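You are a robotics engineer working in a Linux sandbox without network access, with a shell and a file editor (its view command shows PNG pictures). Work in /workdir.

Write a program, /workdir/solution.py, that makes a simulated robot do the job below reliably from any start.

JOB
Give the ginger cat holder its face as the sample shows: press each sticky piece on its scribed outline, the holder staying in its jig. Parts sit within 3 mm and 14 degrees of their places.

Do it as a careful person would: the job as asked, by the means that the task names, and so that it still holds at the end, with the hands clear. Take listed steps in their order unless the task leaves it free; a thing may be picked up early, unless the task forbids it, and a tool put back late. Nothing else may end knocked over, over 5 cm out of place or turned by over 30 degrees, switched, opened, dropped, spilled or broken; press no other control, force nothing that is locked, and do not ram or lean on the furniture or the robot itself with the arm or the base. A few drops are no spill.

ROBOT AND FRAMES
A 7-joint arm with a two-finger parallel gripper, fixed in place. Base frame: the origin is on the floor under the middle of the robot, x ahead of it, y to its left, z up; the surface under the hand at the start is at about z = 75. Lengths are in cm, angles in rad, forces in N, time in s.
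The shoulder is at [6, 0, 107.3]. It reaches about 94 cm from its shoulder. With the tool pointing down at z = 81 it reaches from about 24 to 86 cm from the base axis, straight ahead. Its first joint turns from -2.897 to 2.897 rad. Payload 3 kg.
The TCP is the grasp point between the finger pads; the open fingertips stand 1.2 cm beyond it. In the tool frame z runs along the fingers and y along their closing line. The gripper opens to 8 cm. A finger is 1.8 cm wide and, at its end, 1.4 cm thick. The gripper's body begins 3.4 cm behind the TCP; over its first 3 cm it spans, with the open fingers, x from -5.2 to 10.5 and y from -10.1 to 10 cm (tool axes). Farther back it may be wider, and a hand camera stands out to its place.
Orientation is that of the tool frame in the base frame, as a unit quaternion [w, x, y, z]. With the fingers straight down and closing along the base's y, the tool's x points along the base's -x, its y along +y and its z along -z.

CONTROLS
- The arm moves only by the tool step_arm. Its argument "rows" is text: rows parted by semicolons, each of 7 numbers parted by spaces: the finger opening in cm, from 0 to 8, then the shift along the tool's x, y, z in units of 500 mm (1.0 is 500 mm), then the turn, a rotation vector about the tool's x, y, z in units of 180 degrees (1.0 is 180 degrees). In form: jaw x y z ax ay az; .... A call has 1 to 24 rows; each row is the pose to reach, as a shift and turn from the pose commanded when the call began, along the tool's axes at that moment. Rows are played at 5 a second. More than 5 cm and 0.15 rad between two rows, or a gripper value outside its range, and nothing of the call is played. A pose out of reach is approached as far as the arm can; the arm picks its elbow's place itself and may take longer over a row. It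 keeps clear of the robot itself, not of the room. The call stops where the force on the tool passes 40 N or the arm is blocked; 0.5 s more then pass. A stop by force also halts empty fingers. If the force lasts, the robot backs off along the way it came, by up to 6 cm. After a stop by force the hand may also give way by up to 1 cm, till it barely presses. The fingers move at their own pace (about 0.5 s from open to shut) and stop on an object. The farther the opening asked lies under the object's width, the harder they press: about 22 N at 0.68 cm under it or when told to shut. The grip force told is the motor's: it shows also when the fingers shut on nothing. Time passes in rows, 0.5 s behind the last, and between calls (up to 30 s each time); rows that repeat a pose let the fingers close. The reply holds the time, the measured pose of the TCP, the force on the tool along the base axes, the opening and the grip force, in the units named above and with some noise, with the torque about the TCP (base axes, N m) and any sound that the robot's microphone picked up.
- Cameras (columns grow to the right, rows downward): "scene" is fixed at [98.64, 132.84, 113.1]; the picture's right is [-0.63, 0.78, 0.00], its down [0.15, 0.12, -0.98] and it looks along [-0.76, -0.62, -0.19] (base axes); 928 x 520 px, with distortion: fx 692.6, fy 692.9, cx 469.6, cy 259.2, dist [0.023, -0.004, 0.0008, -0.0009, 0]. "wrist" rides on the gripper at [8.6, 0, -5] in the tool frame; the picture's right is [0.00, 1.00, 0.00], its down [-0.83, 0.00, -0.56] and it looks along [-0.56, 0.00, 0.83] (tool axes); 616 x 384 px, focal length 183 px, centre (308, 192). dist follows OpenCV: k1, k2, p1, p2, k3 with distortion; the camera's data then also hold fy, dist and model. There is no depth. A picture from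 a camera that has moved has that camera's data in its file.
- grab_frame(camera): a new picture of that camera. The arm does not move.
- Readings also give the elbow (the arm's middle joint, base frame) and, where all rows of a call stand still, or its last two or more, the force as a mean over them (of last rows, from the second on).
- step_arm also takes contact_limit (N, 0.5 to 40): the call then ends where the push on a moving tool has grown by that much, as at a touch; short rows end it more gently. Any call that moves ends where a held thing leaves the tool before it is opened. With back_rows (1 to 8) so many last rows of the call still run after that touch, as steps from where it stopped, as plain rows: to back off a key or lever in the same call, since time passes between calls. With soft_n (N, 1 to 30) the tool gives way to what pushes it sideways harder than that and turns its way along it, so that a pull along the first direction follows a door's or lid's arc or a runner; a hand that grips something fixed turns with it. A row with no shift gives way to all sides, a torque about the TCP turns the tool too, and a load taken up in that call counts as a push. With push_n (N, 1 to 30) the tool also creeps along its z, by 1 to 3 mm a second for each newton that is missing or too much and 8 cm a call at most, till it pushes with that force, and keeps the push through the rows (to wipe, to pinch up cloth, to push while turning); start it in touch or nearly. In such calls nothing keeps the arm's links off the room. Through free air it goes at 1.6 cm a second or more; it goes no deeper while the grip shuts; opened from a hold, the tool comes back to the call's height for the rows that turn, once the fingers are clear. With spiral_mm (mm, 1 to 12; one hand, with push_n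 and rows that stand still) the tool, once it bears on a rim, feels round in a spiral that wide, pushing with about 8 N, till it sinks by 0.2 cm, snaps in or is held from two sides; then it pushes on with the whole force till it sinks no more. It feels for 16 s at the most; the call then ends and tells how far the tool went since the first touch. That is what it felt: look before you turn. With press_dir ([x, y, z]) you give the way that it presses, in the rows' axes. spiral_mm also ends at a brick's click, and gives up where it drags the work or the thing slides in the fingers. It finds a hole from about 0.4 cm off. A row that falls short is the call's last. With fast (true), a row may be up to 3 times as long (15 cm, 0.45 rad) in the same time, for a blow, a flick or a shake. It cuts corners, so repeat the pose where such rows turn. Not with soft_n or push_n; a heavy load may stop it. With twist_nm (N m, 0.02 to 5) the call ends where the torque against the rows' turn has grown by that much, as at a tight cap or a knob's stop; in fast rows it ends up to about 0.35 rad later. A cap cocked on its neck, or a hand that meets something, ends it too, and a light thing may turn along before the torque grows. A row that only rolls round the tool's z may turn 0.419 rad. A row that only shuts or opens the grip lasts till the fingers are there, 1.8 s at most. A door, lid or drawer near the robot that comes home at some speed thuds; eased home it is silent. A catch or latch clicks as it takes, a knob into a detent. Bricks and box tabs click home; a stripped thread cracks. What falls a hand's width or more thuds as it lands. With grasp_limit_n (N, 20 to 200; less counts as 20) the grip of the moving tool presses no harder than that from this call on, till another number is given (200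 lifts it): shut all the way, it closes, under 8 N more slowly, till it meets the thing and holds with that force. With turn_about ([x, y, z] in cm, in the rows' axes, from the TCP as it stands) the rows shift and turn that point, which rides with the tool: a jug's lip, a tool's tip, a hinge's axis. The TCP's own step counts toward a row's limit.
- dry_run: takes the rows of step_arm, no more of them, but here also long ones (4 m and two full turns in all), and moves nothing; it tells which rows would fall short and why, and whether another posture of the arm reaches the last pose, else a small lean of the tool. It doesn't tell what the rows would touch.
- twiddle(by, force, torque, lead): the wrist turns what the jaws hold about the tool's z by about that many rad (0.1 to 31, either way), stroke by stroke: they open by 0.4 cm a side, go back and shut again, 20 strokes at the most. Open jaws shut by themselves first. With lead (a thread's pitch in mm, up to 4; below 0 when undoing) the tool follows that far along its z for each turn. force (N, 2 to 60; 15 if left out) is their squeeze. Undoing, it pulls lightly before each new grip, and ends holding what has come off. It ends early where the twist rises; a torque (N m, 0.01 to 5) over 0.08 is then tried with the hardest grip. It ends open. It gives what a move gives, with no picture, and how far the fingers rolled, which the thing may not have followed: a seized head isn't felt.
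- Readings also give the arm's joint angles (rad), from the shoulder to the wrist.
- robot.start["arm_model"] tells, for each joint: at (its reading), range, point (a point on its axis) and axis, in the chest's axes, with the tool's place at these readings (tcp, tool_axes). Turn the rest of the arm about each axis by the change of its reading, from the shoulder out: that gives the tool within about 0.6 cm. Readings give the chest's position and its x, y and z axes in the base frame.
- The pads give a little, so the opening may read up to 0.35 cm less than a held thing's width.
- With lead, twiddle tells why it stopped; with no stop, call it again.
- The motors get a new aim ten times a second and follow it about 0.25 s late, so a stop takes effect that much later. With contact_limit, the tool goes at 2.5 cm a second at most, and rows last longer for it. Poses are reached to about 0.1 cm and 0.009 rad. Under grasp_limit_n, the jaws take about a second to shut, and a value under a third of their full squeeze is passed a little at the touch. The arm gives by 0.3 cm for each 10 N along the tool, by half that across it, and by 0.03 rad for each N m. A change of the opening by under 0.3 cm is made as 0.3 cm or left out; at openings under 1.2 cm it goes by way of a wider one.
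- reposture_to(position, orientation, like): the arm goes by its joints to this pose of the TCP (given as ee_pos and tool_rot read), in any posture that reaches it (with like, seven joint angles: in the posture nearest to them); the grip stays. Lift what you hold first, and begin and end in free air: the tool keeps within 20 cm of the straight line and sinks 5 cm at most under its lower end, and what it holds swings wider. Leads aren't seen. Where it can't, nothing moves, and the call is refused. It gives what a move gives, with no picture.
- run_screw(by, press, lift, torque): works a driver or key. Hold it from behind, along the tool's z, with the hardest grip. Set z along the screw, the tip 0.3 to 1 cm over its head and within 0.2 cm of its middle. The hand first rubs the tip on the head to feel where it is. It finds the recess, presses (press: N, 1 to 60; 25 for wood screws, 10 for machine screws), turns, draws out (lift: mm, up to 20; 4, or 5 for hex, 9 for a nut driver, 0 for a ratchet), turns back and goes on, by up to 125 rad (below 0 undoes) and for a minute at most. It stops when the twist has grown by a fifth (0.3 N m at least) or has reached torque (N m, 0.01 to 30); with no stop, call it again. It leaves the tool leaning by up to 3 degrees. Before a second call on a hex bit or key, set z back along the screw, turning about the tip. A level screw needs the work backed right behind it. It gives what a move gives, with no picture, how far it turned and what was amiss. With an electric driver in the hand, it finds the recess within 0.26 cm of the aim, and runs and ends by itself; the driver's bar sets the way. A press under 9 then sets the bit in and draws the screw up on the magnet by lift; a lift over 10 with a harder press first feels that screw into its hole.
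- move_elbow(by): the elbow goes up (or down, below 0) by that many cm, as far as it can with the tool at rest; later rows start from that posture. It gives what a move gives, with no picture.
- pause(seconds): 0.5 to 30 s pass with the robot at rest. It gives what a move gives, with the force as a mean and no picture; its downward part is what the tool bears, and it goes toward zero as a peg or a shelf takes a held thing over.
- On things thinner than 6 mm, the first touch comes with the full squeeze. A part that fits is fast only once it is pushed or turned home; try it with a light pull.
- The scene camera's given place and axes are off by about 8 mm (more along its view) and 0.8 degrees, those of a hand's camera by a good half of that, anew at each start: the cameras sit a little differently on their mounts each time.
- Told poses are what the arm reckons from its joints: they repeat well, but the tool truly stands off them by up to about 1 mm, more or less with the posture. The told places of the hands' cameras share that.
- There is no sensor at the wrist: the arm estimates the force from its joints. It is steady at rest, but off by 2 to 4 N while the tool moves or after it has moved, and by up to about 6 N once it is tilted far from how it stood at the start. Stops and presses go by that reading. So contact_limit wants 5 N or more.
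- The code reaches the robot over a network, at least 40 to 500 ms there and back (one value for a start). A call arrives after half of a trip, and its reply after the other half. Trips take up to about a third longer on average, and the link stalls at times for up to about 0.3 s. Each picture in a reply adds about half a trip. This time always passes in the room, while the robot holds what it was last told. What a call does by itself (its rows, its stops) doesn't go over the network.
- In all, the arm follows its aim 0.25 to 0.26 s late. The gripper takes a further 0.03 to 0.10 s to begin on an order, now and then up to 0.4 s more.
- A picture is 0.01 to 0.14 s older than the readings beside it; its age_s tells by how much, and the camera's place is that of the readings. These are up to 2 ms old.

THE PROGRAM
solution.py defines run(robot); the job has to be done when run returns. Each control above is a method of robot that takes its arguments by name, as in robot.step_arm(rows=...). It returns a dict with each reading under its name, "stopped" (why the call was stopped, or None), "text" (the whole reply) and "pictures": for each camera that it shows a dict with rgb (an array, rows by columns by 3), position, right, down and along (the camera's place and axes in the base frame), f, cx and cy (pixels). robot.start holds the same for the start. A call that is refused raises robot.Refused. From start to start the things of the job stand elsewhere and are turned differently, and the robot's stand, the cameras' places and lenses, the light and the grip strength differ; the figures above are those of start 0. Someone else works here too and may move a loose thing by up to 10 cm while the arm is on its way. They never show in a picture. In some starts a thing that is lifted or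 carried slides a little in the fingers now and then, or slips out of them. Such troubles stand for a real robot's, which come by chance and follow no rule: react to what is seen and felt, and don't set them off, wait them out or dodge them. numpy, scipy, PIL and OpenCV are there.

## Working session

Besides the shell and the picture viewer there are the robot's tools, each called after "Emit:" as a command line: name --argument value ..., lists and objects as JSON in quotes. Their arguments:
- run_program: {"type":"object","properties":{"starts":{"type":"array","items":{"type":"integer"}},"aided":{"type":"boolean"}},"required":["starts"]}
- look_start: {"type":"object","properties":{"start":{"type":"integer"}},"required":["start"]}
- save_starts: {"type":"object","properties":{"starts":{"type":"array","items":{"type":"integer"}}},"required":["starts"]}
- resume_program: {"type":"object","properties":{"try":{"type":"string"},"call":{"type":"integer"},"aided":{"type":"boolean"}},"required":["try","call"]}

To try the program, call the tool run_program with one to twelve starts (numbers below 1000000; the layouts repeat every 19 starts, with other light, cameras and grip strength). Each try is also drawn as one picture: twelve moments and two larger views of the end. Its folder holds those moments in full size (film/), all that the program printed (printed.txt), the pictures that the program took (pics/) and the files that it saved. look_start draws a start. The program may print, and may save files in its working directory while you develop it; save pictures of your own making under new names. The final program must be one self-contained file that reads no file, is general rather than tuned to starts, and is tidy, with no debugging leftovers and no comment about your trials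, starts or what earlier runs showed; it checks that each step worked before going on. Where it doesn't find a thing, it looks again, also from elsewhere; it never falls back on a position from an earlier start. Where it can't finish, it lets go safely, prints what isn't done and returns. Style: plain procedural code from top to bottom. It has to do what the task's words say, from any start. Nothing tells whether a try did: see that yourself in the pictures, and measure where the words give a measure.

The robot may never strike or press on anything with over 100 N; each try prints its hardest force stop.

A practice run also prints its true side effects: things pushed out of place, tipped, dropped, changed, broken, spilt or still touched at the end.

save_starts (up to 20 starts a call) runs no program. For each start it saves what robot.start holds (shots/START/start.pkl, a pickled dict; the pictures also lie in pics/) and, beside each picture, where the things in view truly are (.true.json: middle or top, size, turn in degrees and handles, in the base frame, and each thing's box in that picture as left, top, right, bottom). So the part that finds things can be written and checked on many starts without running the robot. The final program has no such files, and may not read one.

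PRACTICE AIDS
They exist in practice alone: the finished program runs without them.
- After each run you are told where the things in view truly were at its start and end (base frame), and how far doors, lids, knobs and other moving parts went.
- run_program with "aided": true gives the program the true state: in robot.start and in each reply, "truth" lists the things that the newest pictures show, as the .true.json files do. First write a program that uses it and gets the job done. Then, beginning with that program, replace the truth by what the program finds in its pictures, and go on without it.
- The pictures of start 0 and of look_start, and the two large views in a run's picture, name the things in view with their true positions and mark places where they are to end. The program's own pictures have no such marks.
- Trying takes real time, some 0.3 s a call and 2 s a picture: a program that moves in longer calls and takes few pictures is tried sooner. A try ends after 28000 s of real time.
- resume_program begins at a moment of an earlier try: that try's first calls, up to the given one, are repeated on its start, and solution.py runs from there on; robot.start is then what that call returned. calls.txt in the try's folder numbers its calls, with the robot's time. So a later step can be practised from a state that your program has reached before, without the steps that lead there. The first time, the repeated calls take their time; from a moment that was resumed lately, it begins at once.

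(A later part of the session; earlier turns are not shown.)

```bash
cd /workdir; ls; ls runs; wc -l main.py; cat main.py | sed -n 1,520p
```

```text
chk.py
dev
main.py
mont.py
pics
rect.py
runs
shots
solution.py
start0
t1.py
tab.py
tab2.py
002_start1
003_start1
004_start0
004_start13
004_start3
004_start7
005_start0
006_start0
007_start0
008_start0
009_start0
010_start1
011_start2
012_start4
013_start4
014_start0
014_start5
015_start1
015_start2
015_start3
015_start6
015_start7
015_start8
016_start3
017_start10
017_start11
017_start3
017_start7
017_start8
017_start9
018_start1
018_start12
018_start13
018_start14
018_start15
018_start16
018_start17
018_start18
018_start2
018_start7
020_start1
020_start10
020_start12
020_start15
020_start16
020_start17
020_start18
020_start2
020_start7
020_start9
021_start12
022_start17
023_start9
1040 main.py
"""Gives the ginger cat holder its face.

The hand camera is calibrated on the holder's scribed outlines. Each piece is then found, laid on
its outline, checked, pressed on with the shut fingertips and checked again.

Lengths are in cm. The holder's frame has its origin in the holder's middle, +y towards the ears;
the sample's easel stands on its -x side. A piece's pose is (x, y, z of its underside, yaw). A hand
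pose is (x, y, z, yaw, lean): yaw points to the camera's side, lean tips the hand over to that side.
"""
from collections import namedtuple
from itertools import product

import cv2
import numpy as np
from scipy.ndimage import uniform_filter1d
from scipy.optimize import least_squares, minimize
from scipy.spatial import cKDTree
from scipy.spatial.transform import Rotation

DEG = np.pi / 180
UP = np.array([0, 0, 1.0, 0, 0])
CAMERA = np.array([8.6, 0, -5.0])   # the hand camera in the tool frame
EDGE = np.array([0.88, 0, 1.22])    # the fingertips' edge on the camera's side
FINGER = np.array([0.88, 1.4])      # half a finger's width, and its thickness
BODY = np.array([(-5.2, y, -4.4) for y in (-1.8, 0, 1.8)] + [(x, y, -3.4) for x in (5, 7, 9, 10.5) for y in (-2, 2)]
                + [(x, y, -3.4) for x in (-2.9, 0, 2.9) for y in np.linspace(-10.1, 10.1, 17)])
WRIST = np.array([0, 0, -22.0])
WRIST_RANGE = 152 * DEG
SHOULDER = np.array([6.0, 0])
REACH = 78.0                        # from the shoulder to the wrist, seen from above
TABLE = 75.0
JIG_HEIGHT = 1.2                    # the holder's top over the table, until it has been felt
POST_RISE = 0.2                     # the rest's posts over the holder's top
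THICK = 0.3
CARRY = 1.6                         # the height over the holder at which pieces are carried
LIMITS = (.77, .83, .9, 1.1)        # the share of the allowed error that is accepted, turn by turn
PRESS_FORCE = 16.0
SLIDE_FORCE = 4.0
SPRING = 0.057                      # how far the arm gives for each newton of a press
SKEW = 0.3                          # how far it then gives outwards, for each cm upwards
SILHOUETTE = np.array([(-5.2, -4.25), (5.2, -4.25), (5.2, 2.5), (4.55, 4.3), (1.75, 2.5),
                       (-1.75, 2.5), (-4.55, 4.3), (-5.2, 2.5)])
SQUARE = np.array([(-1, -1), (1, -1), (1, 1), (-1, 1)])
JIG = SQUARE * (6.2, 5.4) + (0, .1)
JIG_STOPS = [SQUARE * (5.95, 2.2) + (0, -.6), SQUARE * (1.2, .3) + (0, 2.9), SQUARE * (3, .3) + (0, -4.6)]
REST_MARGIN = SQUARE * (1.9, 2.8) + (0, -.5)    # how far the rest's plate stands out round its posts

# corners and radius: its face; period: the turn after which it looks alike; hue: log r/g, log b/g;
# squeeze and slack: the opening under its width that holds it, and over its width that frees it;
# post: the half sizes of the post it stands on; sink: how far the fingertips go below it there.
Kind = namedtuple('Kind', 'corners radius period hue squeeze slack post sink')
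KINDS = {
    'ear': Kind([(-.766, -.4), (.766, -.4), (0, .8)], .095, 120 * DEG, (.38, .05), .3, .35, (.4, .4), .04),
    'nose': Kind([(-.395, .197), (0, -.394), (.395, .197)], .21, 120 * DEG, (.42, -.1), .3, .35, (.4, .4), 0),
    'eye': Kind([(0, 0)], .65, 5 * DEG, (-.22, -.55), .3, .35, (.4, .4), 0),
    'whisker': Kind([(-1.17, 0), (1.17, 0)], .225, 180 * DEG, None, .45, .24, (.8, .2), -.05),
}

# twist: the hand's yaw less the piece's; ahead: how far the fingertips' edge lies past the piece's
# middle; sink: how far it lies below the piece's underside.
Grip = namedtuple('Grip', 'twist lean ahead sink', defaults=(0, 0, .88, 0))

# The outlines, from the far side to the near one. The grips keep the hand off the easel and the other
# pieces; spot is where the piece is pressed, from its middle.
Slot = namedtuple('Slot', 'name kind x y turn grip spot', defaults=(Grip(), (0, 0)))
FACE = [
    Slot('left ear', 'ear', -3.9, 2.59, 14 * DEG, Grip(lean=20 * DEG, ahead=.35)),
    Slot('left eye', 'eye', -1.8, .69, 0, Grip(twist=-15 * DEG)),
    Slot('lower left whisker', 'whisker', -2.8, -2.815, 14 * DEG),
    Slot('upper left whisker', 'whisker', -3, -1.115, -10 * DEG, Grip(lean=20 * DEG, ahead=-.85), (0, .2)),
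    Slot('nose', 'nose', 0, -1.28, 0),
    Slot('right ear', 'ear', 3.9, 2.59, -14 * DEG),
    Slot('right eye', 'eye', 1.8, .69, 0, Grip(twist=15 * DEG)),
    Slot('lower right whisker', 'whisker', 2.8, -2.815, -14 * DEG),
    Slot('upper right whisker', 'whisker', 3, -1.115, -170 * DEG, Grip(ahead=-.85), (-.7, -.25)),
]

# Camera places in the holder's frame: x, y, height over the holder, the hand's yaw.
CALIBRATION_VIEWS = [(-2, 0, 16, -170 * DEG), (0, -4, 15, -90 * DEG), (6, -3, 13, -50 * DEG),
                     (7, 4, 15, 40 * DEG), (4, 0, 11.5, 0)]
CLOSE_VIEW = (7.8, 0, 8.5, 0)
FACE_VIEWS = [(0, -2.5, 13, -90 * DEG), (3, 0, 12, 0)]
SEARCH_PLACES = [(15, 0), (15, 11), (15, -11), (3, 0), (27, 0), (2, -12), (2, 12)]


class Trouble(Exception):
    """The job can't be carried on."""


# ---------------------------------------------------------------- geometry

def rot2(angle):
    return np.array([[np.cos(angle), -np.sin(angle)], [np.sin(angle), np.cos(angle)]])


def wrap(angle, period=2 * np.pi):
    return (angle + period / 2) % period - period / 2


def ramp(value, zero, one):
    return np.clip((value - zero) / (one - zero), 0, 1)


def at_height(xy, z):
    return np.concatenate([xy, np.broadcast_to(z, xy.shape[:-1])[..., None]], -1)


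def plane_grid(centre, z, half, step, yaw=0.0):
    ticks = np.arange(-round(half / step), round(half / step) + 1) * step
    return at_height(np.stack(np.meshgrid(ticks, ticks), -1) @ rot2(yaw).T + centre[:2], z)


def rim(kind, step=0.05):
    """Points round a piece's edge, and the outward normals there."""
    corners, radius = np.array(KINDS[kind].corners, float), KINDS[kind].radius
    headings = np.linspace(0, 2 * np.pi, 721) + 1e-3
    normals = np.c_[np.cos(headings), np.sin(headings)]
    points = corners[(normals @ corners.T).argmax(1)] + radius * normals
    length = np.r_[0, np.cumsum(np.linalg.norm(np.diff(points, axis=0), axis=1))]
    even = np.arange(0, length[-1], step)
    return [np.column_stack([np.interp(even, length, v) for v in a.T]) for a in (points, normals)]


RIMS = {kind: rim(kind) for kind in KINDS}


def rim_at(kind, pose):
    points, normals = (a @ rot2(pose[3]).T for a in RIMS[kind])
    return points + pose[:2], normals


def turned_towards(pose, yaw, period):
    """The pose that looks the same and whose yaw is nearest to a given one."""
    return np.append(pose[:3], yaw + wrap(pose[3] - yaw, period))


def hand_axes(yaw, lean=0.0):
    return Rotation.from_euler('ZXY', [yaw, np.pi, -lean]).as_matrix()


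def hand_with(point, tool_point, yaw, lean=0.0):
    """The hand pose that brings a point of the tool to a point in the room."""
    return np.array([*(point - hand_axes(yaw, lean) @ tool_point), yaw, lean])


def bearing(place):
    return np.arctan2(place[1] - SHOULDER[1], place[0] - SHOULDER[0])


def easy_yaw(hand):
    """The yaw in the middle of the wrist's range at this place."""
    return bearing(hand) + 225 * DEG


def give(hand, force):
    """How far the hand gives way when it presses down with a force."""
    return SPRING * force * np.array([*rot2(bearing(hand)) @ [SKEW, 0], 1, 0, 0])


def within_reach(hand):
    """A hand pose, drawn in towards the shoulder if need be."""
    out = (hand[:3] + hand_axes(*hand[3:]) @ WRIST)[:2] - SHOULDER
    return hand - np.append(out * max(0, 1 - REACH / np.linalg.norm(out)), [0, 0, 0])


def from_holder(state, xy):
    return state['holder'][:2] + np.asarray(xy) @ rot2(state['holder'][2]).T


def to_holder(state, xy):
    return (xy[..., :2] - state['holder'][:2]) @ rot2(state['holder'][2])


def place_of(state, slot):
    xy = from_holder(state, state['outlines'][FACE.index(slot)])
    return np.array([*xy, state['top'], state['holder'][2] + slot.turn])


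def offset_from(state, slot, piece):
    """How far a piece lies off its outline, in the holder's frame: x, y and turn."""
    miss = piece - place_of(state, slot)
    return np.append(miss[:2] @ rot2(state['holder'][2]), wrap(miss[3]))


def error(offset):
    """An offset as a share of what the job allows."""
    return max(np.linalg.norm(offset[:2]) / .3, abs(offset[2]) / (14 * DEG))


def mounted(state):
    """The kinds and poses of the pieces that lie on their outlines."""
    return [(slot.kind, place_of(state, slot) + [*rot2(state['holder'][2]) @ offset[:2], 0, offset[2]])
            for slot, offset in state['lying'].items()]


def is_among(pose, others):
    return any(np.linalg.norm(pose[:2] - other[:2]) < .7 for other in others)


def is_mounted(state, kind, pose):
    return is_among(pose, [at for other, at in mounted(state) if (other == 'whisker') == (kind == 'whisker')])


def over_holder(state, pose):
    return cv2.pointPolygonTest(np.float32(SILHOUETTE), tuple(map(float, to_holder(state, pose))), False) > 0


def over_jig(state, pose):
    return np.abs(to_holder(state, pose)).max() < 7


def on_post(state, pose):
    return pose[2] > state['top'] - .18 and not over_jig(state, pose)


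def hits_easel(state, hand):
    points = hand[:3] + BODY @ hand_axes(*hand[3:]).T
    x, y = to_holder(state, points).T
    return np.any((x < -7.8) & (y < 4.5) & (points[:, 2] - state['top'] < np.minimum(1.36 * y + 6.6, 9)))


# ---------------------------------------------------------------- pictures

def project(pic, points):
    d = points - pic['position']
    z = np.maximum(d @ pic['along'], 1e-3)
    x, y = d @ pic['right'] / z, d @ pic['down'] / z
    if 'dist' in pic:
        k1, k2, p1, p2, k3 = pic['dist']
        r = np.minimum(x * x + y * y, 1.5)
        gain = 1 + k1 * r + k2 * r * r + k3 * r ** 3
        x, y = (x * gain + 2 * p1 * x * y + p2 * (r + 2 * x * x),
                y * gain + 2 * p2 * x * y + p1 * (r + 2 * y * y))
    return np.stack([pic['cx'] + pic['f'] * x, pic['cy'] + pic.get('fy', pic['f']) * y], -1)


def at_pixels(image, uv):
    uv = np.clip(uv - 0.5, -9, 4000).astype(np.float32)
    return cv2.remap(image, uv[..., 0], uv[..., 1], cv2.INTER_LINEAR)


def sample(pic, image, points):
    """An image's values at a two-dimensional array of points in the room."""
    return at_pixels(image, project(pic, points))


def remounted(pic, mount):
    """The picture with its camera shifted and turned by the mount's error."""
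    axes = np.column_stack([pic['right'], pic['down'], pic['along']])
    right, down, along = (axes @ Rotation.from_rotvec(mount[3:]).as_matrix()).T
    return dict(pic, position=pic['position'] + axes @ mount[:3], right=right, down=down, along=along)


def climb(score, steps):
    """The offsets from zero at which a score is highest."""
    simplex = np.vstack([np.zeros(len(steps)), np.diag(steps)])
    return minimize(lambda v: -score(v), simplex[0], method='Nelder-Mead',
                    options=dict(initial_simplex=simplex, xatol=1e-3, fatol=1e-3)).x


def peaks(score, count, apart):
    score = score.copy()
    for _ in range(count):
        row, column = np.unravel_index(score.argmax(), score.shape)
        yield score[row, column], (row, column)
        cv2.circle(score, (int(column), int(row)), apart, -9, -1)


# ---------------------------------------------------------------- seeing the holder

def ginger(rgb):
    r, g, b = np.moveaxis(rgb.astype(np.float32) + 4, -1, 0)
    return ramp(b / r, .45, .32) * ramp(g / r, .72, .62) * ramp(g / r, .25, .33) * ramp(r, 35, 60)


def ginger_spots(pic, z):
    grid = plane_grid(np.zeros(2), z, 88, 0.4)
    score = cv2.blur(sample(pic, ginger(pic['rgb']), grid), (17, 17))
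    return [grid[at][:2] for value, at in peaks(score, 3, 25) if value > 0.1]


def match_silhouette(pic, near, z, half):
    """The best match of the holder's shape: its score and its x, y and yaw."""
    step = 0.2
    grid = plane_grid(near, z, half, step)
    image = sample(pic, ginger(pic['rgb']), grid)
    matches = []
    for yaw in np.arange(0, 360, 4) * DEG:
        mask = np.zeros((81, 81), np.float32)
        cv2.fillPoly(mask, [np.int32((SILHOUETTE @ rot2(yaw).T / step + 40) * 16)], 1, shift=4)
        band = cv2.dilate(mask, cv2.getStructuringElement(cv2.MORPH_ELLIPSE, (13, 13))) - mask
        score, at = next(peaks(cv2.filter2D(image, -1, mask / mask.sum() - band / band.sum()), 1, 1))
        matches.append((score, np.array([*grid[at][:2], yaw])))
    return max(matches, key=lambda match: match[0])


def marks(pic):
    """Thin dark lines on ginger ground, and that ground."""
    smooth = cv2.GaussianBlur(pic['rgb'], (0, 0), .6)
    closed = cv2.morphologyEx(smooth, cv2.MORPH_CLOSE, np.ones((5, 5), np.uint8))
    depth = np.log(closed[..., 0] + np.float32(8)) - np.log(smooth[..., 0] + np.float32(8))
    ground = cv2.erode(ginger(closed), np.ones((3, 3), np.uint8))
    return np.minimum(depth, .2) * ground, ground


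def find_outline(pic, dark, kind, near, z, yaw, reach):
    """The pixel at which the middle of a scribed outline shows."""
    step, half = .03, 56
    points, normals = RIMS[kind]
    stencil = np.zeros((2 * half + 1, 2 * half + 1), np.float32)
    cv2.polylines(stencil, [np.int32(((points - .05 * normals) / step + half) * 16)], True, 1, shift=4)
    stencil = cv2.GaussianBlur(stencil, (0, 0), 1.8) - cv2.GaussianBlur(stencil, (0, 0), 4.4)
    image = sample(pic, dark, plane_grid(near, z, half * step + reach, step, yaw))
    score = cv2.matchTemplate(image, stencil, cv2.TM_CCORR)
    score = cv2.resize(score, None, fx=5, fy=5, interpolation=cv2.INTER_CUBIC)
    shift = (np.array(cv2.minMaxLoc(score)[3]) - (len(score) - 1) / 2) * step / 5
    return project(pic, at_height(near + rot2(yaw) @ shift, z))


def calibrate(state, pics):
    """Fits the camera's mount, the outlines and the holder's pose to views of the bare holder."""
    top, nominal = state['top'], np.array([(slot.x, slot.y) for slot in FACE])
    pics = [pic['raw'] for pic in pics]
    darks = [marks(pic)[0] for pic in pics]
    poses = [match_silhouette(pic, state['holder'], top, 10)[1] for pic in pics]
    guesses = [nominal @ rot2(pose[2]).T + pose[:2] for pose in poses]
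    mount, outlines, yaw = np.zeros(6), guesses[-1], poses[-1][2]
    for reach in (.55, .3, .15):
        seen = np.array([[find_outline(remounted(pic, mount), dark, slot.kind, xy, top, yaw + slot.turn, reach)
                          for slot, xy in zip(FACE, guess)] for pic, dark, guess in zip(pics, darks, guesses)])

        def misses(v):
            points = at_height(v[6:].reshape(-1, 2), top)
            pixels = np.array([project(remounted(pic, v[:6]), points) for pic in pics])
            return np.r_[(pixels - seen).ravel(), .6 * v[:3], 30 * v[3:6]]

        fit = least_squares(misses, np.r_[mount, outlines.ravel()], loss='soft_l1', f_scale=.4)
        mount, outlines = fit.x[:6], fit.x[6:].reshape(-1, 2)
        guesses = [outlines] * len(pics)
        yaw = np.angle(np.vdot((nominal - nominal.mean(0)) @ [1, 1j], outlines @ [1, 1j]))
    centre = outlines.mean(0) - rot2(yaw) @ nominal.mean(0)
    if np.abs(fit.fun[:-6]).reshape(len(pics), -1).mean(1).max() > 0.6:
        return False
    grid = plane_grid(centre, top, 5.2, .04, yaw)
    pattern = np.median([sample(remounted(pic, mount), dark, grid) for pic, dark in zip(pics, darks)], 0)
    state.update(mount=mount, holder=np.array([*centre, yaw]), outlines=(outlines - centre) @ rot2(yaw),
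                 pattern=pattern - cv2.GaussianBlur(pattern, (0, 0), 6))
    return True


def match_marks(state, pic, dark, ground, reach):
    """Lays the holder's stitches and outlines over a picture: how well they agree, and x, y, yaw and rise."""
    step, top, pattern, last = .04, state['top'], state['pattern'], state['holder']
    tries = []
    for yaw in last[2] + np.linspace(-5, 5, 5) * reach * DEG:
        score = cv2.matchTemplate(sample(pic, dark, plane_grid(last, top, 5.2 + reach, step, yaw)), pattern, cv2.TM_CCORR)
        _, value, _, at = cv2.minMaxLoc(score)
        tries.append((value, np.array([*(last[:2] + rot2(yaw) @ (np.array(at) - len(score) // 2) * step), yaw, 0])))
    pose = max(tries, key=lambda t: t[0])[1]
    strong = pattern > .3 * pattern.max()
    points = plane_grid(np.zeros(2), top, 5.2, step)[strong][None, :, :2]
    free = np.eye(4)
    free[3, :2] = (last[:2] - pic['position'][:2]) / (top - pic['position'][2])

    def agreement(v):
        x, y, yaw, rise = pose + v @ free
        seen = sample(pic, dark, at_height(points @ rot2(yaw).T + [x, y], top + rise))[0]
        return seen @ pattern[strong] / (1 + 4 * rise ** 2)

    pose = pose + climb(agreement, [.03, .03, .01, .05]) @ free
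    grid = plane_grid(pose, top + pose[3], 5.2, step, pose[2])
    visible = sample(pic, ground, grid) > .5
    if visible.mean() < .1:
        return 0, pose
    return np.nan_to_num(np.corrcoef(sample(pic, dark, grid)[visible], pattern[visible])[0, 1]), pose


def track_holder(state, pic):
    """Updates the holder's pose, and the picture's height over it; tells whether the holder was found."""
    seen = marks(pic)
    near, far = (match_marks(state, pic, *seen, reach) for reach in (.24, .8))
    score, pose = far if far[0] > max(near[0] + .1, .5) else near
    if score < .4 or abs(pose[3]) > .25:
        return False
    state['holder'] = pose[:3]
    pic['position'] = pic['position'] - [0, 0, pose[3]]
    return True


# ---------------------------------------------------------------- seeing the pieces

def likeness(pic, kind):
    """An image that is higher by about 1 on pieces of a kind than beside them."""
    if kind not in pic:
        r, g, b = np.moveaxis(np.log(cv2.GaussianBlur(pic['rgb'].astype(np.float32), (0, 0), .6) + 8), -1, 0)
        u, v = r - g, b - g
        if KINDS[kind].hue is None:
            pic[kind] = 2 * g - 2 * ramp(v, -.24, .1) - 3 * ramp(v, -.35, -.8) - 3 * np.maximum(abs(u - .03) - .08, 0)
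        else:
            hue_u, hue_v = KINDS[kind].hue
            pic[kind] = ramp(hue_u * u + hue_v * v - abs(hue_u * v - hue_v * u), 0, hue_u ** 2 + hue_v ** 2)
    return pic[kind]


def far_side(pic, points, normals):
    """Where a piece shows its upper edge against the ground; elsewhere it shows its lower one."""
    return np.sum((pic['position'][:2] - points) * normals, 1) < 0


def clearness(pic, kind, pose):
    """How well the weakest parts of a piece's edge show, from about 0 to 1."""
    points, normals = rim_at(kind, pose)
    pairs = np.array([at_height(points - .2 * normals, pose[2] + THICK),
                      at_height(points + .2 * normals, pose[2] + THICK * far_side(pic, points, normals))])
    inside, outside = sample(pic, likeness(pic, kind), pairs)
    contrast = np.minimum(np.minimum(inside, np.median(inside)) - outside, 1)
    return np.sort(uniform_filter1d(contrast, 5, mode='wrap'))[:len(contrast) // 16].mean()


def spot_pieces(pic, kind, near, z, half, count):
    """Rough poses of what looks like a piece lying at about this height, the best first."""
    step, pad = .1, 18
    grid = plane_grid(near, z + THICK / 2, half + pad * step, step)
    image = cv2.GaussianBlur(sample(pic, likeness(pic, kind), grid), (0, 0), .6)
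    size = len(image) - 2 * pad
    points, normals = (a[np.linspace(0, len(a), 14, endpoint=False).astype(int)] for a in RIMS[kind])
    turns = np.arange(0, KINDS[kind].period - 1e-6, 7.5 * DEG)
    scores = []
    for turn in turns:
        inner, outer = (np.int32(np.round((points + w * normals) @ rot2(turn).T / step)) + pad for w in (-.17, .22))
        contrast = np.minimum([image[j:j + size, i:i + size] - image[l:l + size, k:k + size]
                               for (i, j), (k, l) in zip(inner, outer)], 1)
        scores.append((contrast.mean(0) + contrast.min(0)) / 2)
    best = np.argmax(scores, 0)
    return [np.array([*grid[row + pad, column + pad, :2], z, turns[best[row, column]]])
            for value, (row, column) in peaks(np.max(scores, 0), count, 10) if value > .15]


def trace_edge(pic, kind, pose):
    """A piece's edge as seen round a pose: its heights, its pixels and its weighted normals."""
    points, normals = rim_at(kind, pose)
    heights = THICK * far_side(pic, points, normals)
    uv, beside = (project(pic, at_height(points + w * normals @ rot2(np.pi / 2), pose[2] + heights)) for w in (0, .01))
    outward = (beside - uv) @ rot2(np.pi / 2) / np.linalg.norm(beside - uv, axis=1, keepdims=True)
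    steps = np.linspace(-3, 4, 15)
    profiles = at_pixels(likeness(pic, kind), uv[:, None] + outward[:, None] * steps[:, None])
    fall = np.maximum(-np.diff(profiles, axis=1), 0) ** 2
    strength = fall.sum(1, keepdims=True) + 1e-6
    offsets = fall @ (steps[1:] + steps[:-1])[:, None] / 2 / strength
    return heights, uv + outward * offsets, outward, np.minimum(np.sqrt(strength[:, 0] / np.median(strength)), 1)


def fit_piece(pics, kind, pose):
    """Refines a pose on the edge that shows, which blur may swell; with two views its height as well."""
    free = np.eye(4)[[True, True, len(pics) > 1, kind != 'eye']]
    for _ in range(4):
        edges = [trace_edge(pic, kind, pose) for pic in pics]

        def misses(v):
            moved, rows = pose + v[1:] @ free, [v[1:]]
            for pic, (heights, seen, outward, weights) in zip(pics, edges):
                shown = project(pic, at_height(rim_at(kind, moved)[0], moved[2] + heights))
                rows.append(weights * (np.sum((shown - seen) * outward, 1) + v[0]))
            return np.concatenate(rows)

        step = least_squares(misses, np.zeros(len(free) + 1), loss='soft_l1', f_scale=.4, max_nfev=12).x
        pose = pose + np.clip(step[1:], -.4, .4) @ free
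    return pose


def piece_near(pic, kind, near, half):
    """The piece nearest to an expected pose, with the yaw that is nearest to that pose's; or None."""
    found = []
    for pose in spot_pieces(pic, kind, near, near[2], half, 3):
        pose = fit_piece([pic], kind, turned_towards(pose, near[3], KINDS[kind].period))
        if clearness(pic, kind, pose) > .33:
            found.append(pose)
    return min(found, key=lambda pose: np.linalg.norm(pose[:2] - near[:2]), default=None)


def has_colour(state, pic, kind, pose):
    """Tells a whisker from pale lines and edges, by the colour of the first one that was found."""
    if kind != 'whisker':
        return True
    line = at_height(pose[:2] + np.outer(np.linspace(-1, 1, 9), rot2(pose[3])[:, 0]), pose[2] + THICK)
    r, g, b = np.log(np.median(sample(pic, pic['rgb'], line[None])[0], 0) + 8)
    tint = np.array([r - g, b - g])
    miss = np.linalg.norm(tint - state.setdefault('cream', tint))
    return on_post(state, pose) and miss < .25 or miss < .17 * clearness(pic, kind, pose)


def pieces_in(state, pics, kind, near, half):
    """The loose pieces that show in both of two views, the clearest first."""
    found = []
    for rough in spot_pieces(pics[0], kind, near, state['top'], half, 20):
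        if to_holder(state, rough)[0] < -7:
            continue
        ray = np.append(rough[:3] + [0, 0, THICK / 2] - pics[0]['position'], 0)
        along_ray = [rough + ray * rise / ray[2] for rise in np.arange(-1.6, .7, .1)]
        pose = fit_piece(pics, kind, max(along_ray, key=lambda pose: clearness(pics[1], kind, pose)))
        clear = [clearness(pic, kind, pose) for pic in pics]
        if min(clear) > .25 and sum(clear) > .7 and -1.5 < pose[2] - state['top'] < .9:
            if not is_mounted(state, kind, pose) and not is_among(pose, [other for _, other in found]):
                found.append((sum(clear), pose))
    found = [pose for _, pose in sorted(found, key=lambda entry: -entry[0])]
    return [pose for pose in found if any(has_colour(state, pic, kind, pose) for pic in pics)]


# ---------------------------------------------------------------- choosing a grip

def across(kind, twist):
    """A piece's width between the fingers, and where the middle of that width lies."""
    spread = RIMS[kind][0] @ rot2(twist)[:, 1]
    return np.ptp(spread), (spread.max() + spread.min()) / 2


def grip_pose(kind, piece, grip):
    yaw = piece[3] + grip.twist
    xy = piece[:2] + rot2(yaw) @ [grip.ahead, across(kind, grip.twist)[1]]
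    return hand_with(at_height(xy, piece[2] - grip.sink), EDGE, yaw, grip.lean)
```

```bash
cd /workdir; cat main.py | sed -n 520,1100p
```

```text
    return hand_with(at_height(xy, piece[2] - grip.sink), EDGE, yaw, grip.lean)


def grips_for(kind):
    """The grips in which the fingers cover the two places where they first meet the piece."""
    ways = [(0, ahead) for ahead in (.88, .6, 1.15, .3, 1.45, 0, 1.75, -.4, 2.15, -.85, 2.6, -1.05)]
    ways += [(20 * DEG, ahead) for ahead in (.35, -.85, -1.05)]
    grips = []
    for twist in np.radians([0, 75, 90, 105, 180, 255, 270, 285] if kind == 'whisker' else range(0, 360, 15)):
        x, y = (RIMS[kind][0] @ rot2(twist)).T
        for lean, ahead in ways:
            covered = y[(x < ahead - .12) & (x > ahead - (.7 if lean else 1.64))]
            if len(covered) and np.ptp(covered) > np.ptp(y) - .005:
                grips.append(Grip(twist, lean, ahead))
    return grips


def rest_plate(state, posts):
    """The outline of the plate that the posts stand on."""
    turn = rot2(state['rest yaw'])
    xy = np.array(posts)[:, :2] @ turn
    return (np.where(SQUARE < 0, xy.min(0), xy.max(0)) + REST_MARGIN) @ turn.T


def obstacles(state, piece):
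    """Points along the upper edges of what stands round a piece."""
    top = state['top']
    loose, posts = ([(kind, pose) for kind in KINDS for pose in state[name][kind]] for name in ('loose', 'posts'))
    pieces = mounted(state) + [(kind, pose) for kind, pose in loose if not is_among(pose, [piece])]
    blocks = [(from_holder(state, SILHOUETTE), top), (from_holder(state, JIG), top - .4)]
    blocks += [(from_holder(state, stop), top - .1) for stop in JIG_STOPS]
    blocks += [(SQUARE * KINDS[kind].post @ rot2(post[3]).T + post[:2], post[2]) for kind, post in posts]
    if standing := [pose for _, pose in loose + posts if on_post(state, pose)]:
        blocks.append((rest_plate(state, standing), top - .6))
    return np.vstack([at_height(rim_at(kind, pose)[0], pose[2] + THICK) for kind, pose in pieces] +
                     [at_height(np.vstack(np.linspace(xy, np.roll(xy, 1, 0), 60)), z) for xy, z in blocks])


def opening_for(state, kind, piece, grip):
    return across(kind, grip.twist)[0] + (1 if on_post(state, piece) else .45 if over_jig(state, piece) else .6)


def room_for(state, points, kind, piece, grip, opening):
    """How far the fingers stay from all obstacles in this grip; far below 0 if the hand can't get there."""
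    hand = grip_pose(kind, piece, grip)
    if abs(wrap(hand[3] - easy_yaw(hand))) > WRIST_RANGE or hits_easel(state, hand):
        return -9
    if (within_reach(hand) != hand).any() or grip.lean and piece[2] < state['top'] - .3:
        return -9
    x, y, z = ((points[points[:, 2] > piece[2] + .15] - hand[:3]) @ hand_axes(*hand[3:])).T
    depth = EDGE[2] - z
    apart = np.max([abs(x) - FINGER[0], abs(y) - opening / 2 - FINGER[1], -3 * depth], 0)
    return np.min(apart - .2 * np.maximum(depth - THICK, 0), initial=1)


def plan_transfer(state, slot, piece):
    """A grip, the turn from the slot's pose at which to lay the piece, and a post if it must be parked first.

    None if no grip has room enough.
    """
    kind, points = slot.kind, obstacles(state, piece)
    flips = (0, np.pi) if kind == 'whisker' else (0,)
    targets = [(flip, None) for flip in flips]
    if not on_post(state, piece):
        targets += [(flip, post) for flip in flips for post in state['posts'][kind][-2:]]
    failures = [hand for at, hand in state['failed'] if is_among(piece, [at])]
    own = [slot.grip._replace(twist=slot.grip.twist + flip) for flip in flips]
    plans = []
    for grip in own + grips_for(kind):
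        room = min(room_for(state, points, kind, piece, grip, opening_for(state, kind, piece, grip)), .2)
        if room < (-1 if on_post(state, piece) else .02 + .1 * len(failures)):
            continue
        hand, width = grip_pose(kind, piece, grip), across(kind, grip.twist)[0]
        cost = .1 * width + .02 * abs(grip.ahead - FINGER[0]) + .05 * grip.lean + .001 * abs(wrap(hand[3] - easy_yaw(hand)))
        cost += sum(.5 * np.exp(-np.linalg.norm((hand - tried)[:2]) - 2 * abs(wrap(hand[3] - tried[3], np.pi)))
                    for tried in failures)
        for flip, post in targets:
            target = (place_of(state, slot) if post is None else post) + [0, 0, 0, flip]
            least = min(room, room_for(state, points, kind, target, grip, width + KINDS[kind].slack))
            bonus = 0 if post is not None else .3 if grip is own[flips.index(flip)] else .08
            plans.append((3 * least + bonus - cost, grip, flip, post))
    score, *plan = max(plans, key=lambda plan: plan[0], default=[-9])
    return plan if score > -5 else None


def plan_slide(state, slot, piece):
    """The hand's first and last pose for dragging a piece onto its outline close by, or else into the open."""
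    kind, points = slot.kind, obstacles(state, piece)
    target = turned_towards(place_of(state, slot), piece[3], KINDS[kind].period)
    if not is_among(piece, [target]):
        edges = cKDTree(points[:, :2])
        target = max((piece + [*rot2(heading) @ [1.2, 0], 0, 0] for heading in np.arange(0, 360, 20) * DEG),
                     key=lambda pose: edges.query(rim_at(kind, pose)[0])[0].min())
    plans, ways = [], [(0, .88), (0, .3), (0, 1.45), (20 * DEG, 0)]
    for twist, way, side in product(np.arange(0, 360, 15) * DEG, ways, (0, -1, 1)):
        grip = Grip(twist, *way)
        poses = [pose + [*rot2(pose[3] + twist) @ [0, side], 0, 0] for pose in (piece, target)]
        room = min(room_for(state, points, kind, pose, grip, 0) for pose in poses)
        score = min(room, .3) - .05 * (abs(side) + abs(grip.ahead - FINGER[0]))
        plans.append((score, *(grip_pose(kind, pose, grip) + THICK * UP for pose in poses)))
    score, *plan = max(plans, key=lambda plan: plan[0])
    return plan if score > -.1 else None


# ---------------------------------------------------------------- moving the arm

def note(state, reply):
    w, x, y, z = reply['tool_rot']
    axes = Rotation.from_quat([x, y, z, w]).as_matrix()
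    hand = np.array([*reply['ee_pos'], np.arctan2(axes[1, 0], axes[0, 0]), np.arcsin(-axes[2, 0])])
    state.update(hand=hand, axes=axes, gap=reply['finger_gap'], stopped=reply.get('stopped'),
                 force=np.array(reply.get('mean force', reply['force'])))


def path_through(poses, step):
    """Evenly spaced hand poses from the first of some to the last, within the wrist's range."""
    poses = [np.array([*pose[:3], easy_yaw(pose) + wrap(pose[3] - easy_yaw(pose)), pose[4]]) for pose in poses]
    path = []
    for start, end in zip(poses, poses[1:]):
        rows = max(1, np.linalg.norm((end - start)[:3]) / step, np.linalg.norm((end - start)[3:]) / .135)
        path += list(np.linspace(start, end, int(np.ceil(rows)) + 1)[1:])
    return path or poses


def move(robot, state, *goals, jaw=None, step=3.5, rest=1, **options):
    """Goes through hand poses; tells whether it got there without a stop."""
    if jaw is not None:
        state['jaw'] = jaw
    path = path_through([state['hand'], *goals], step)
    path += [path[-1]] * rest
    for first in range(0, len(path), 24):
        rows = []
        for pose in path[first:first + 24]:
            shift = state['axes'].T @ (pose[:3] - state['hand'][:3])
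            turn = Rotation.from_matrix(state['axes'].T @ hand_axes(*pose[3:])).as_rotvec()
            rows.append(' '.join('%.6f' % v for v in (state['jaw'], *shift / 50, *turn / np.pi)))
        reply = robot.step_arm(rows=';'.join(rows), **options)
        note(state, reply)
        if reply['stopped'] or np.linalg.norm(state['hand'][:3] - pose[:3]) > 1.5:
            return False
    return True


def settle(robot, state, goal, step):
    """Goes down to a pose, feeling its way, and takes out what the arm falls short; False at a touch."""
    for _ in range(2):
        if not move(robot, state, goal, step=step, contact_limit=6):
            return False
        if np.abs(state['hand'] - goal)[:3].max() < .09:
            break
    return True


def raised(hand, z):
    return np.array([hand[0], hand[1], max(hand[2], z), hand[3], hand[4]])


def route(state, goal, height):
    """Up, across and down: the fingertips cross this high over the holder, or higher to clear the easel."""
    for z in state['top'] + EDGE[2] + height + np.arange(0, 12, 2):
        up, over = raised(state['hand'], z), raised(goal, z)
        if not any(hits_easel(state, hand) for hand in path_through([up, over], 1)):
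            break
    return [pose for pose, end in ((up, state['hand']), (over, goal)) if pose[2] > end[2] + .05] + [goal]


def travel(robot, state, goal, height, **options):
    """A move through free air, as far as the arm reaches. After a stop it is tried once more, higher up."""
    if state['hand'][2] < state['top'] + 2.2:
        move(robot, state, raised(state['hand'], state['top'] + 2.6), step=1)
    for extra in (0, 6):
        move(robot, state, *route(state, goal, height + extra), **options)
        if not state['stopped']:
            return
    raise Trouble('the arm was stopped on its way')


def set_jaw(robot, state, opening):
    move(robot, state, jaw=opening, rest=2)


def holding(state):
    return state['jaw'] + .1 < state['gap'] < 3


def look(robot, state):
    """A picture of the hand camera, placed in the frame of the arm's readings."""
    pic = dict(robot.grab_frame(camera='wrist')['pictures']['wrist'])
    state['offsets'].append(pic['position'] - state['hand'][:3] - state['axes'] @ CAMERA)
    pic['position'] = pic['position'] - np.median(state['offsets'], 0)
    return dict(remounted(pic, state['mount']), raw=pic)


def look_from(robot, state, x, y, height, yaw, lean=0.0):
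    """Looks from a place in the holder's frame; empty fingers are opened out of the way."""
    camera = at_height(from_holder(state, (x, y)), state['top'] + height)
    goal = within_reach(hand_with(camera, CAMERA, state['holder'][2] + yaw, lean))
    travel(robot, state, goal, 5.3, jaw=None if holding(state) else 8)
    return look(robot, state)


# ---------------------------------------------------------------- the job

def find_holder(robot, state):
    """Finds the holder roughly: in the scene camera, then from above."""
    for swing in (0, -50 * DEG, 50 * DEG):
        scene = robot.grab_frame(camera='scene')['pictures']['scene']
        for spot in ginger_spots(scene, state['top']):
            xy = spot - rot2(bearing(spot)) @ [8, 0]
            goal = within_reach(np.array([*xy, state['top'] + 24, bearing(spot) + np.pi + swing, 0]))
            if move(robot, state, raised(state['hand'], goal[2]), goal):
                score, pose = match_silhouette(look(robot, state), spot, state['top'], 24)
                if score > .65:
                    state['holder'] = pose
                    return
    raise Trouble('the ginger holder was not found')


def learn_holder(robot, state):
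    """Calibrates the hand camera on the holder and feels the holder's height."""
    for _ in range(3):
        find_holder(robot, state)
        pics = [look_from(robot, state, *view) for view in CALIBRATION_VIEWS]
        if not calibrate(state, pics):
            continue
        pic = look_from(robot, state, *CLOSE_VIEW)
        if not track_holder(state, pic):
            continue
        pics.append(pic)
        touch = hand_with(at_height(from_holder(state, (.9, 0)), state['top']), EDGE, state['holder'][2])
        set_jaw(robot, state, 0)
        if move(robot, state, touch + .3 * UP, step=.4, contact_limit=6):
            if move(robot, state, touch - .6 * UP, step=.05, contact_limit=5):
                continue
        state['top'] = state['hand'][2] - EDGE[2]
        move(robot, state, state['hand'] + 2 * UP)
        if calibrate(state, pics):
            return
    raise Trouble('the outlines on the holder could not be measured')


def view_face(robot, state, view=FACE_VIEWS[0]):
    """A picture of the holder from above. The holder is looked for anew if it has been moved."""
    for _ in range(3):
        pic = look_from(robot, state, *view)
        if track_holder(state, pic):
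            return pic
        relocate_holder(robot, state)
    raise Trouble('the holder was lost from view')


def relocate_holder(robot, state):
    for view in ((0, -6, 22, -90 * DEG), (6, 0, 22, 0)):
        score, pose = match_silhouette(look_from(robot, state, *view), state['holder'], state['top'], 20)
        if score > .5:
            state['holder'] = pose
            return
    find_holder(robot, state)


def search_pieces(robot, state, x, y, half=19):
    """Adds the pieces round a place in the holder's frame to the lists of loose ones."""
    pics = [look_from(robot, state, max(x, 3) + dx, y - 2, 17, -90 * DEG, -15 * DEG) for dx in (-3, 3)]
    for kind, loose in state['loose'].items():
        found = pieces_in(state, pics, kind, from_holder(state, (x, y)), half)
        loose += [pose for pose in sorted(found, key=lambda pose: not on_post(state, pose)) if not is_among(pose, loose)]


def search_stray(robot, state, kind, near):
    """Looks for a piece round the place where it was last known to be, and lists it as the next one to take."""
    known = list(state['loose'][kind])
    search_pieces(robot, state, *to_holder(state, near), 9)
    new = sorted(state['loose'][kind][len(known):], key=lambda pose: np.linalg.norm(pose[:2] - near[:2]))
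    state['loose'][kind] = new[:1] + known + new[1:]


def look_at_piece(robot, state, slot, pose):
    """A picture from close above a loose piece, with the hand turned ready to take it."""
    above = hand_with(at_height(pose[:2], state['top'] + 9.5), CAMERA - [1.5, 0, 0], pose[3] + slot.grip.twist)
    while hits_easel(state, above):
        above[2] += 1
    travel(robot, state, within_reach(above), 1.8, jaw=across(slot.kind, 0)[0] + 1)
    return look(robot, state)


def measure_piece(robot, state, slot, pose):
    """The exact pose of a piece that was seen from afar; None if it is not there."""
    liked = {'whisker': easy_yaw(pose), 'eye': state['rest yaw']}.get(slot.kind, state['holder'][2])
    pose = turned_towards(pose, state['holder'][2] + slot.turn if over_jig(state, pose) else liked, KINDS[slot.kind].period)
    pose[2] = state['top'] + POST_RISE if on_post(state, pose) else state['top'] if over_holder(state, pose) else pose[2]
    for view in FACE_VIEWS if over_jig(state, pose) else [None]:
        pic = view_face(robot, state, view) if view else look_at_piece(robot, state, slot, pose)
        piece = piece_near(pic, slot.kind, pose, 1 if view else 1.5)
        if piece is not None and has_colour(state, pic, slot.kind, piece):
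            return piece
    return None


def next_piece(robot, state, slot):
    """The pose of a loose piece for this slot, measured just now; None if the search finds none."""
    for place in (None, *SEARCH_PLACES):
        if place:
            search_pieces(robot, state, *place)
        while state['loose'][slot.kind]:
            rough = state['loose'][slot.kind].pop(0)
            if sum(is_among(rough, [at]) for at, _ in state['failed']) > 3:
                continue
            piece = measure_piece(robot, state, slot, rough)
            if piece is not None and not is_mounted(state, slot.kind, piece):
                if slot.kind in ('ear', 'nose') and on_post(state, piece):
                    state['rest yaw'] = piece[3]
                return piece
    return None


def put_back(robot, state, height=CARRY):
    """Lets go of what is held, where it was taken."""
    if move(robot, state, *route(state, state['taken at'] + .5 * UP, height), step=2.5):
        move(robot, state, state['taken at'], step=.15, contact_limit=5)
    set_jaw(robot, state, state['gap'] + .4)
    move(robot, state, raised(state['hand'], state['top'] + 3), step=.6)


def comes_free(robot, state):
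    """Twists a piece loose from the holder and lifts it a little; False if the holder is seen to come along."""
    in_view = track_holder(state, look(robot, state))
    hand, before = state['hand'], state['holder']
    twist = np.array([0, 0, 0, 5 * DEG, 0])
    move(robot, state, hand + twist + .03 * UP, hand - twist + .1 * UP, hand + twist + .25 * UP, hand + .7 * UP, step=.2)
    if not in_view or track_holder(state, look(robot, state)) and error(state['holder'] - before) < 1.2:
        return True
    state['holder'] = before
    return False


def pick(robot, state, kind, piece, grip):
    """Grips a piece; unless it is on a post, the fingertips feel for the ground. Gives the grip made, or None."""
    width, opening = across(kind, grip.twist)[0], opening_for(state, kind, piece, grip)
    posted, known = on_post(state, piece), over_holder(state, piece)
    goal = grip_pose(kind, piece, grip._replace(sink=KINDS[kind].sink + .06 * (grip.lean > 0) if posted else 0))
    ready = goal + (max(piece[2], state['top']) + 1 - piece[2]) * UP
    travel(robot, state, ready, 2.5, jaw=opening, step=2.5)
    if posted:
        arrived = settle(robot, state, goal, .35)
    else:
        arrived = (settle(robot, state, goal + (.45 if known else .8) * UP, .35)
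                   and not move(robot, state, goal - UP, step=.08, contact_limit=5)
                   and state['hand'][2] - goal[2] < (.16 if known else .3))
    if arrived:
        edge = state['hand'][:3] + state['axes'] @ EDGE
        made = grip._replace(ahead=((edge[:2] - piece[:2]) @ rot2(goal[3]))[0],
                             sink=piece[2] - edge[2] if posted or known else 0)
        state['taken at'] = state['hand']
        set_jaw(robot, state, max(width - KINDS[kind].squeeze, 0))
        if holding(state) and abs(state['gap'] - width + .05) < .17:
            if not known or comes_free(robot, state):
                return made
            put_back(robot, state, 0)
            return None
        set_jaw(robot, state, opening)
    move(robot, state, raised(state['hand'], ready[2] + .5), step=1)
    return None


def carry(robot, state, goal):
    """Carries the held piece low to a hand pose; tells whether it is still held."""
    start = state['hand']
    near = np.linalg.norm((goal - start)[:2]) < 1 and abs(wrap(goal[3] - start[3])) < .5
    up, *way = route(state, goal, .6 if near else CARRY)
    if move(robot, state, up, step=1, rest=0) and way:
        move(robot, state, *way, step=2.5)
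    back = (start - state['hand'])[:2]
    state['let go at'] = state['hand'][:2] + back * min(1, 3 / (np.linalg.norm(back) + .01))
    if holding(state) and state['stopped']:
        raise Trouble('the arm was stopped on its way')
    return holding(state)


def lay(robot, state, slot, grip, flip, post):
    """Lets the held piece go just over its outline or a post; tells whether it got that far."""
    def goal():
        target = place_of(state, slot) if post is None else post
        return grip_pose(slot.kind, target + [0, 0, 0, flip], grip._replace(sink=min(grip.sink, 0) - .06))

    if not carry(robot, state, goal() + .55 * UP):
        return False
    if post is None and not track_holder(state, look(robot, state)):
        view_face(robot, state)
        if not carry(robot, state, goal() + .55 * UP):
            return False
    if np.linalg.norm((goal() - state['hand'])[:2]) > .2:
        move(robot, state, goal() + .5 * UP, step=.5)
    settle(robot, state, goal(), .15)
    state['let go at'] = state['hand'][:2]
    set_jaw(robot, state, across(slot.kind, grip.twist)[0] + KINDS[slot.kind].slack)
    move(robot, state, state['hand'] + .4 * UP, state['hand'] + 1.6 * UP, step=.4)
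    return True


def pieces_on_face(robot, state, slots):
    """The poses of the pieces on or close by some slots. What does not show is looked for from a second place."""
    found = {}
    for view in FACE_VIEWS:
        missing = [slot for slot in slots if slot not in found]
        if missing:
            pic = view_face(robot, state, view)
            poses = [piece_near(pic, slot.kind, place_of(state, slot), .9) for slot in missing]
            found.update((slot, pose) for slot, pose in zip(missing, poses) if pose is not None)
    return found


def piece_as_laid(robot, state, slot):
    """The pose of the piece on or close by a slot, or None. If in doubt, it is looked at from above."""
    pic = look(robot, state)
    piece = piece_near(pic, slot.kind, place_of(state, slot), .9) if track_holder(state, pic) else None
    if piece is not None and error(offset_from(state, slot, piece)) < (.4 if slot.grip.lean else .55):
        return piece
    return pieces_on_face(robot, state, [slot]).get(slot)


def press(robot, state, slot, piece):
    """Presses a piece on with the shut fingertips; tells whether the force was reached."""
    yaw, lean = state['holder'][2] + slot.turn + slot.grip.twist, slot.grip.lean
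    spot = at_height(piece[:2] + rot2(yaw) @ slot.spot, state['top'] + THICK)
    touch = hand_with(spot, EDGE if lean else EDGE * [0, 0, 1], yaw, lean)
    if np.linalg.norm((touch - state['hand'])[:3]) > 3 or abs(wrap(yaw - state['hand'][3])) > .5:
        travel(robot, state, touch + 1.3 * UP, 2.5)
    move(robot, state, raised(touch, state['hand'][2]), touch + .5 * UP, jaw=0, step=.6, rest=2)
    idle = state['force']
    move(robot, state, touch + .1 * UP, step=.2, rest=0)
    push = give(touch, PRESS_FORCE)
    move(robot, state, touch, touch - push, step=.15, rest=7)
    force = (state['force'] - idle)[2]
    move(robot, state, state['hand'] + push, state['hand'] + push + 2.1 * UP, step=.5)
    return force > .6 * PRESS_FORCE


def slide(robot, state, slot, piece):
    """Drags a piece that the fingers can't get round, with the shut fingertips resting lightly on it."""
    start, end = plan_slide(state, slot, piece) or (None, None)
    if start is None:
        return
    ready = raised(start + .7 * UP, start[2] + state['top'] + .7 - piece[2])
    travel(robot, state, ready, 2.5, jaw=0, step=2.5)
    if settle(robot, state, start + .4 * UP, .35) and not move(robot, state, start - .5 * UP, step=.06, contact_limit=5):
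        down = (state['hand'] - start)[2] * UP - give(start, SLIDE_FORCE)
        move(robot, state, start + down, end + down, step=.08, rest=3)
    move(robot, state, raised(state['hand'] + give(start, SLIDE_FORCE), ready[2] + .7), step=.4)


def transfer(robot, state, slot, piece):
    """Takes a piece to its outline and gives its pose there. Otherwise it ends in the list of loose ones."""
    wanted, flip, post = plan_transfer(state, slot, piece) or (None, 0, None)
    grip = pick(robot, state, slot.kind, piece, wanted) if wanted else None
    if grip is None:
        state['failed'].append((piece, grip_pose(slot.kind, piece, wanted or slot.grip)))
        if not wanted and not on_post(state, piece):
            slide(robot, state, slot, piece)
        if is_among(piece, [place_of(state, slot)]):
            return pieces_on_face(robot, state, [slot]).get(slot)
        search_stray(robot, state, slot.kind, piece)
        return None
    if on_post(state, piece):
        state['posts'][slot.kind].append(piece)
    laid = lay(robot, state, slot, grip, flip, post)
    if laid and post is not None:
        state['posts'][slot.kind] = [other for other in state['posts'][slot.kind] if other is not post]
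        state['loose'][slot.kind].insert(0, post)
        return None
    piece = piece_as_laid(robot, state, slot) if laid else None
    if piece is None:
        search_stray(robot, state, slot.kind, state['let go at'])
    return piece


def mount_piece(robot, state, slot, piece, limit):
    """Brings a piece onto a slot, sets it right until its error is under a limit, and presses it."""
    for _ in range(4):
        if piece is None:
            piece = next_piece(robot, state, slot)
        if piece is None:
            return False
        if error(offset_from(state, slot, piece)) > limit:
            piece = transfer(robot, state, slot, piece)
        if piece is not None and error(offset_from(state, slot, piece)) <= limit:
            return press(robot, state, slot, piece)
    return False


def make_face(robot, state):
    """Mounts piece after piece and checks the face each time. What is off or has shifted gets another turn."""
    turns, found = dict.fromkeys(FACE, 0), {}
    while to_do := [slot for slot in FACE if slot not in state['pressed'] and turns[slot] < len(LIMITS)]:
        current = to_do[0]
        limit = LIMITS[turns[current]]
        turns[current] += 1
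        state['lying'].pop(current, None)
        pressed = mount_piece(robot, state, current, found.get(current), limit - .1)
        found = pieces_on_face(robot, state, [slot for slot in FACE if turns[slot]])
        state['lying'] = {slot: offset_from(state, slot, piece) for slot, piece in found.items()}
        if pressed and current in state['lying'] and error(state['lying'][current]) < limit:
            state['pressed'][current] = state['lying'][current]
        state['pressed'] = {slot: offset for slot, offset in state['pressed'].items() if slot in state['lying']
                            and error(state['lying'][slot] - offset) < .35 and error(state['lying'][slot]) < .97}


def run(robot):
    state = {'jaw': 8.0, 'top': TABLE + JIG_HEIGHT, 'mount': np.zeros(6), 'offsets': [], 'failed': [],
             'loose': {kind: [] for kind in KINDS}, 'posts': {kind: [] for kind in KINDS}, 'lying': {}, 'pressed': {}}
    note(state, robot.start)
    try:
        learn_holder(robot, state)
        state['rest yaw'] = state['holder'][2]
        make_face(robot, state)
    except (Trouble, robot.Refused) as trouble:
        print('Stopped:', trouble)
    if holding(state) and 'taken at' in state:
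        put_back(robot, state)
    move(robot, state, raised(state['hand'], state['top'] + 18), step=2)
    missing = [slot.name for slot in FACE if slot not in state['pressed']]
    print('Not done: ' + ', '.join(missing) if missing else 'All nine pieces are pressed on their outlines.')
```

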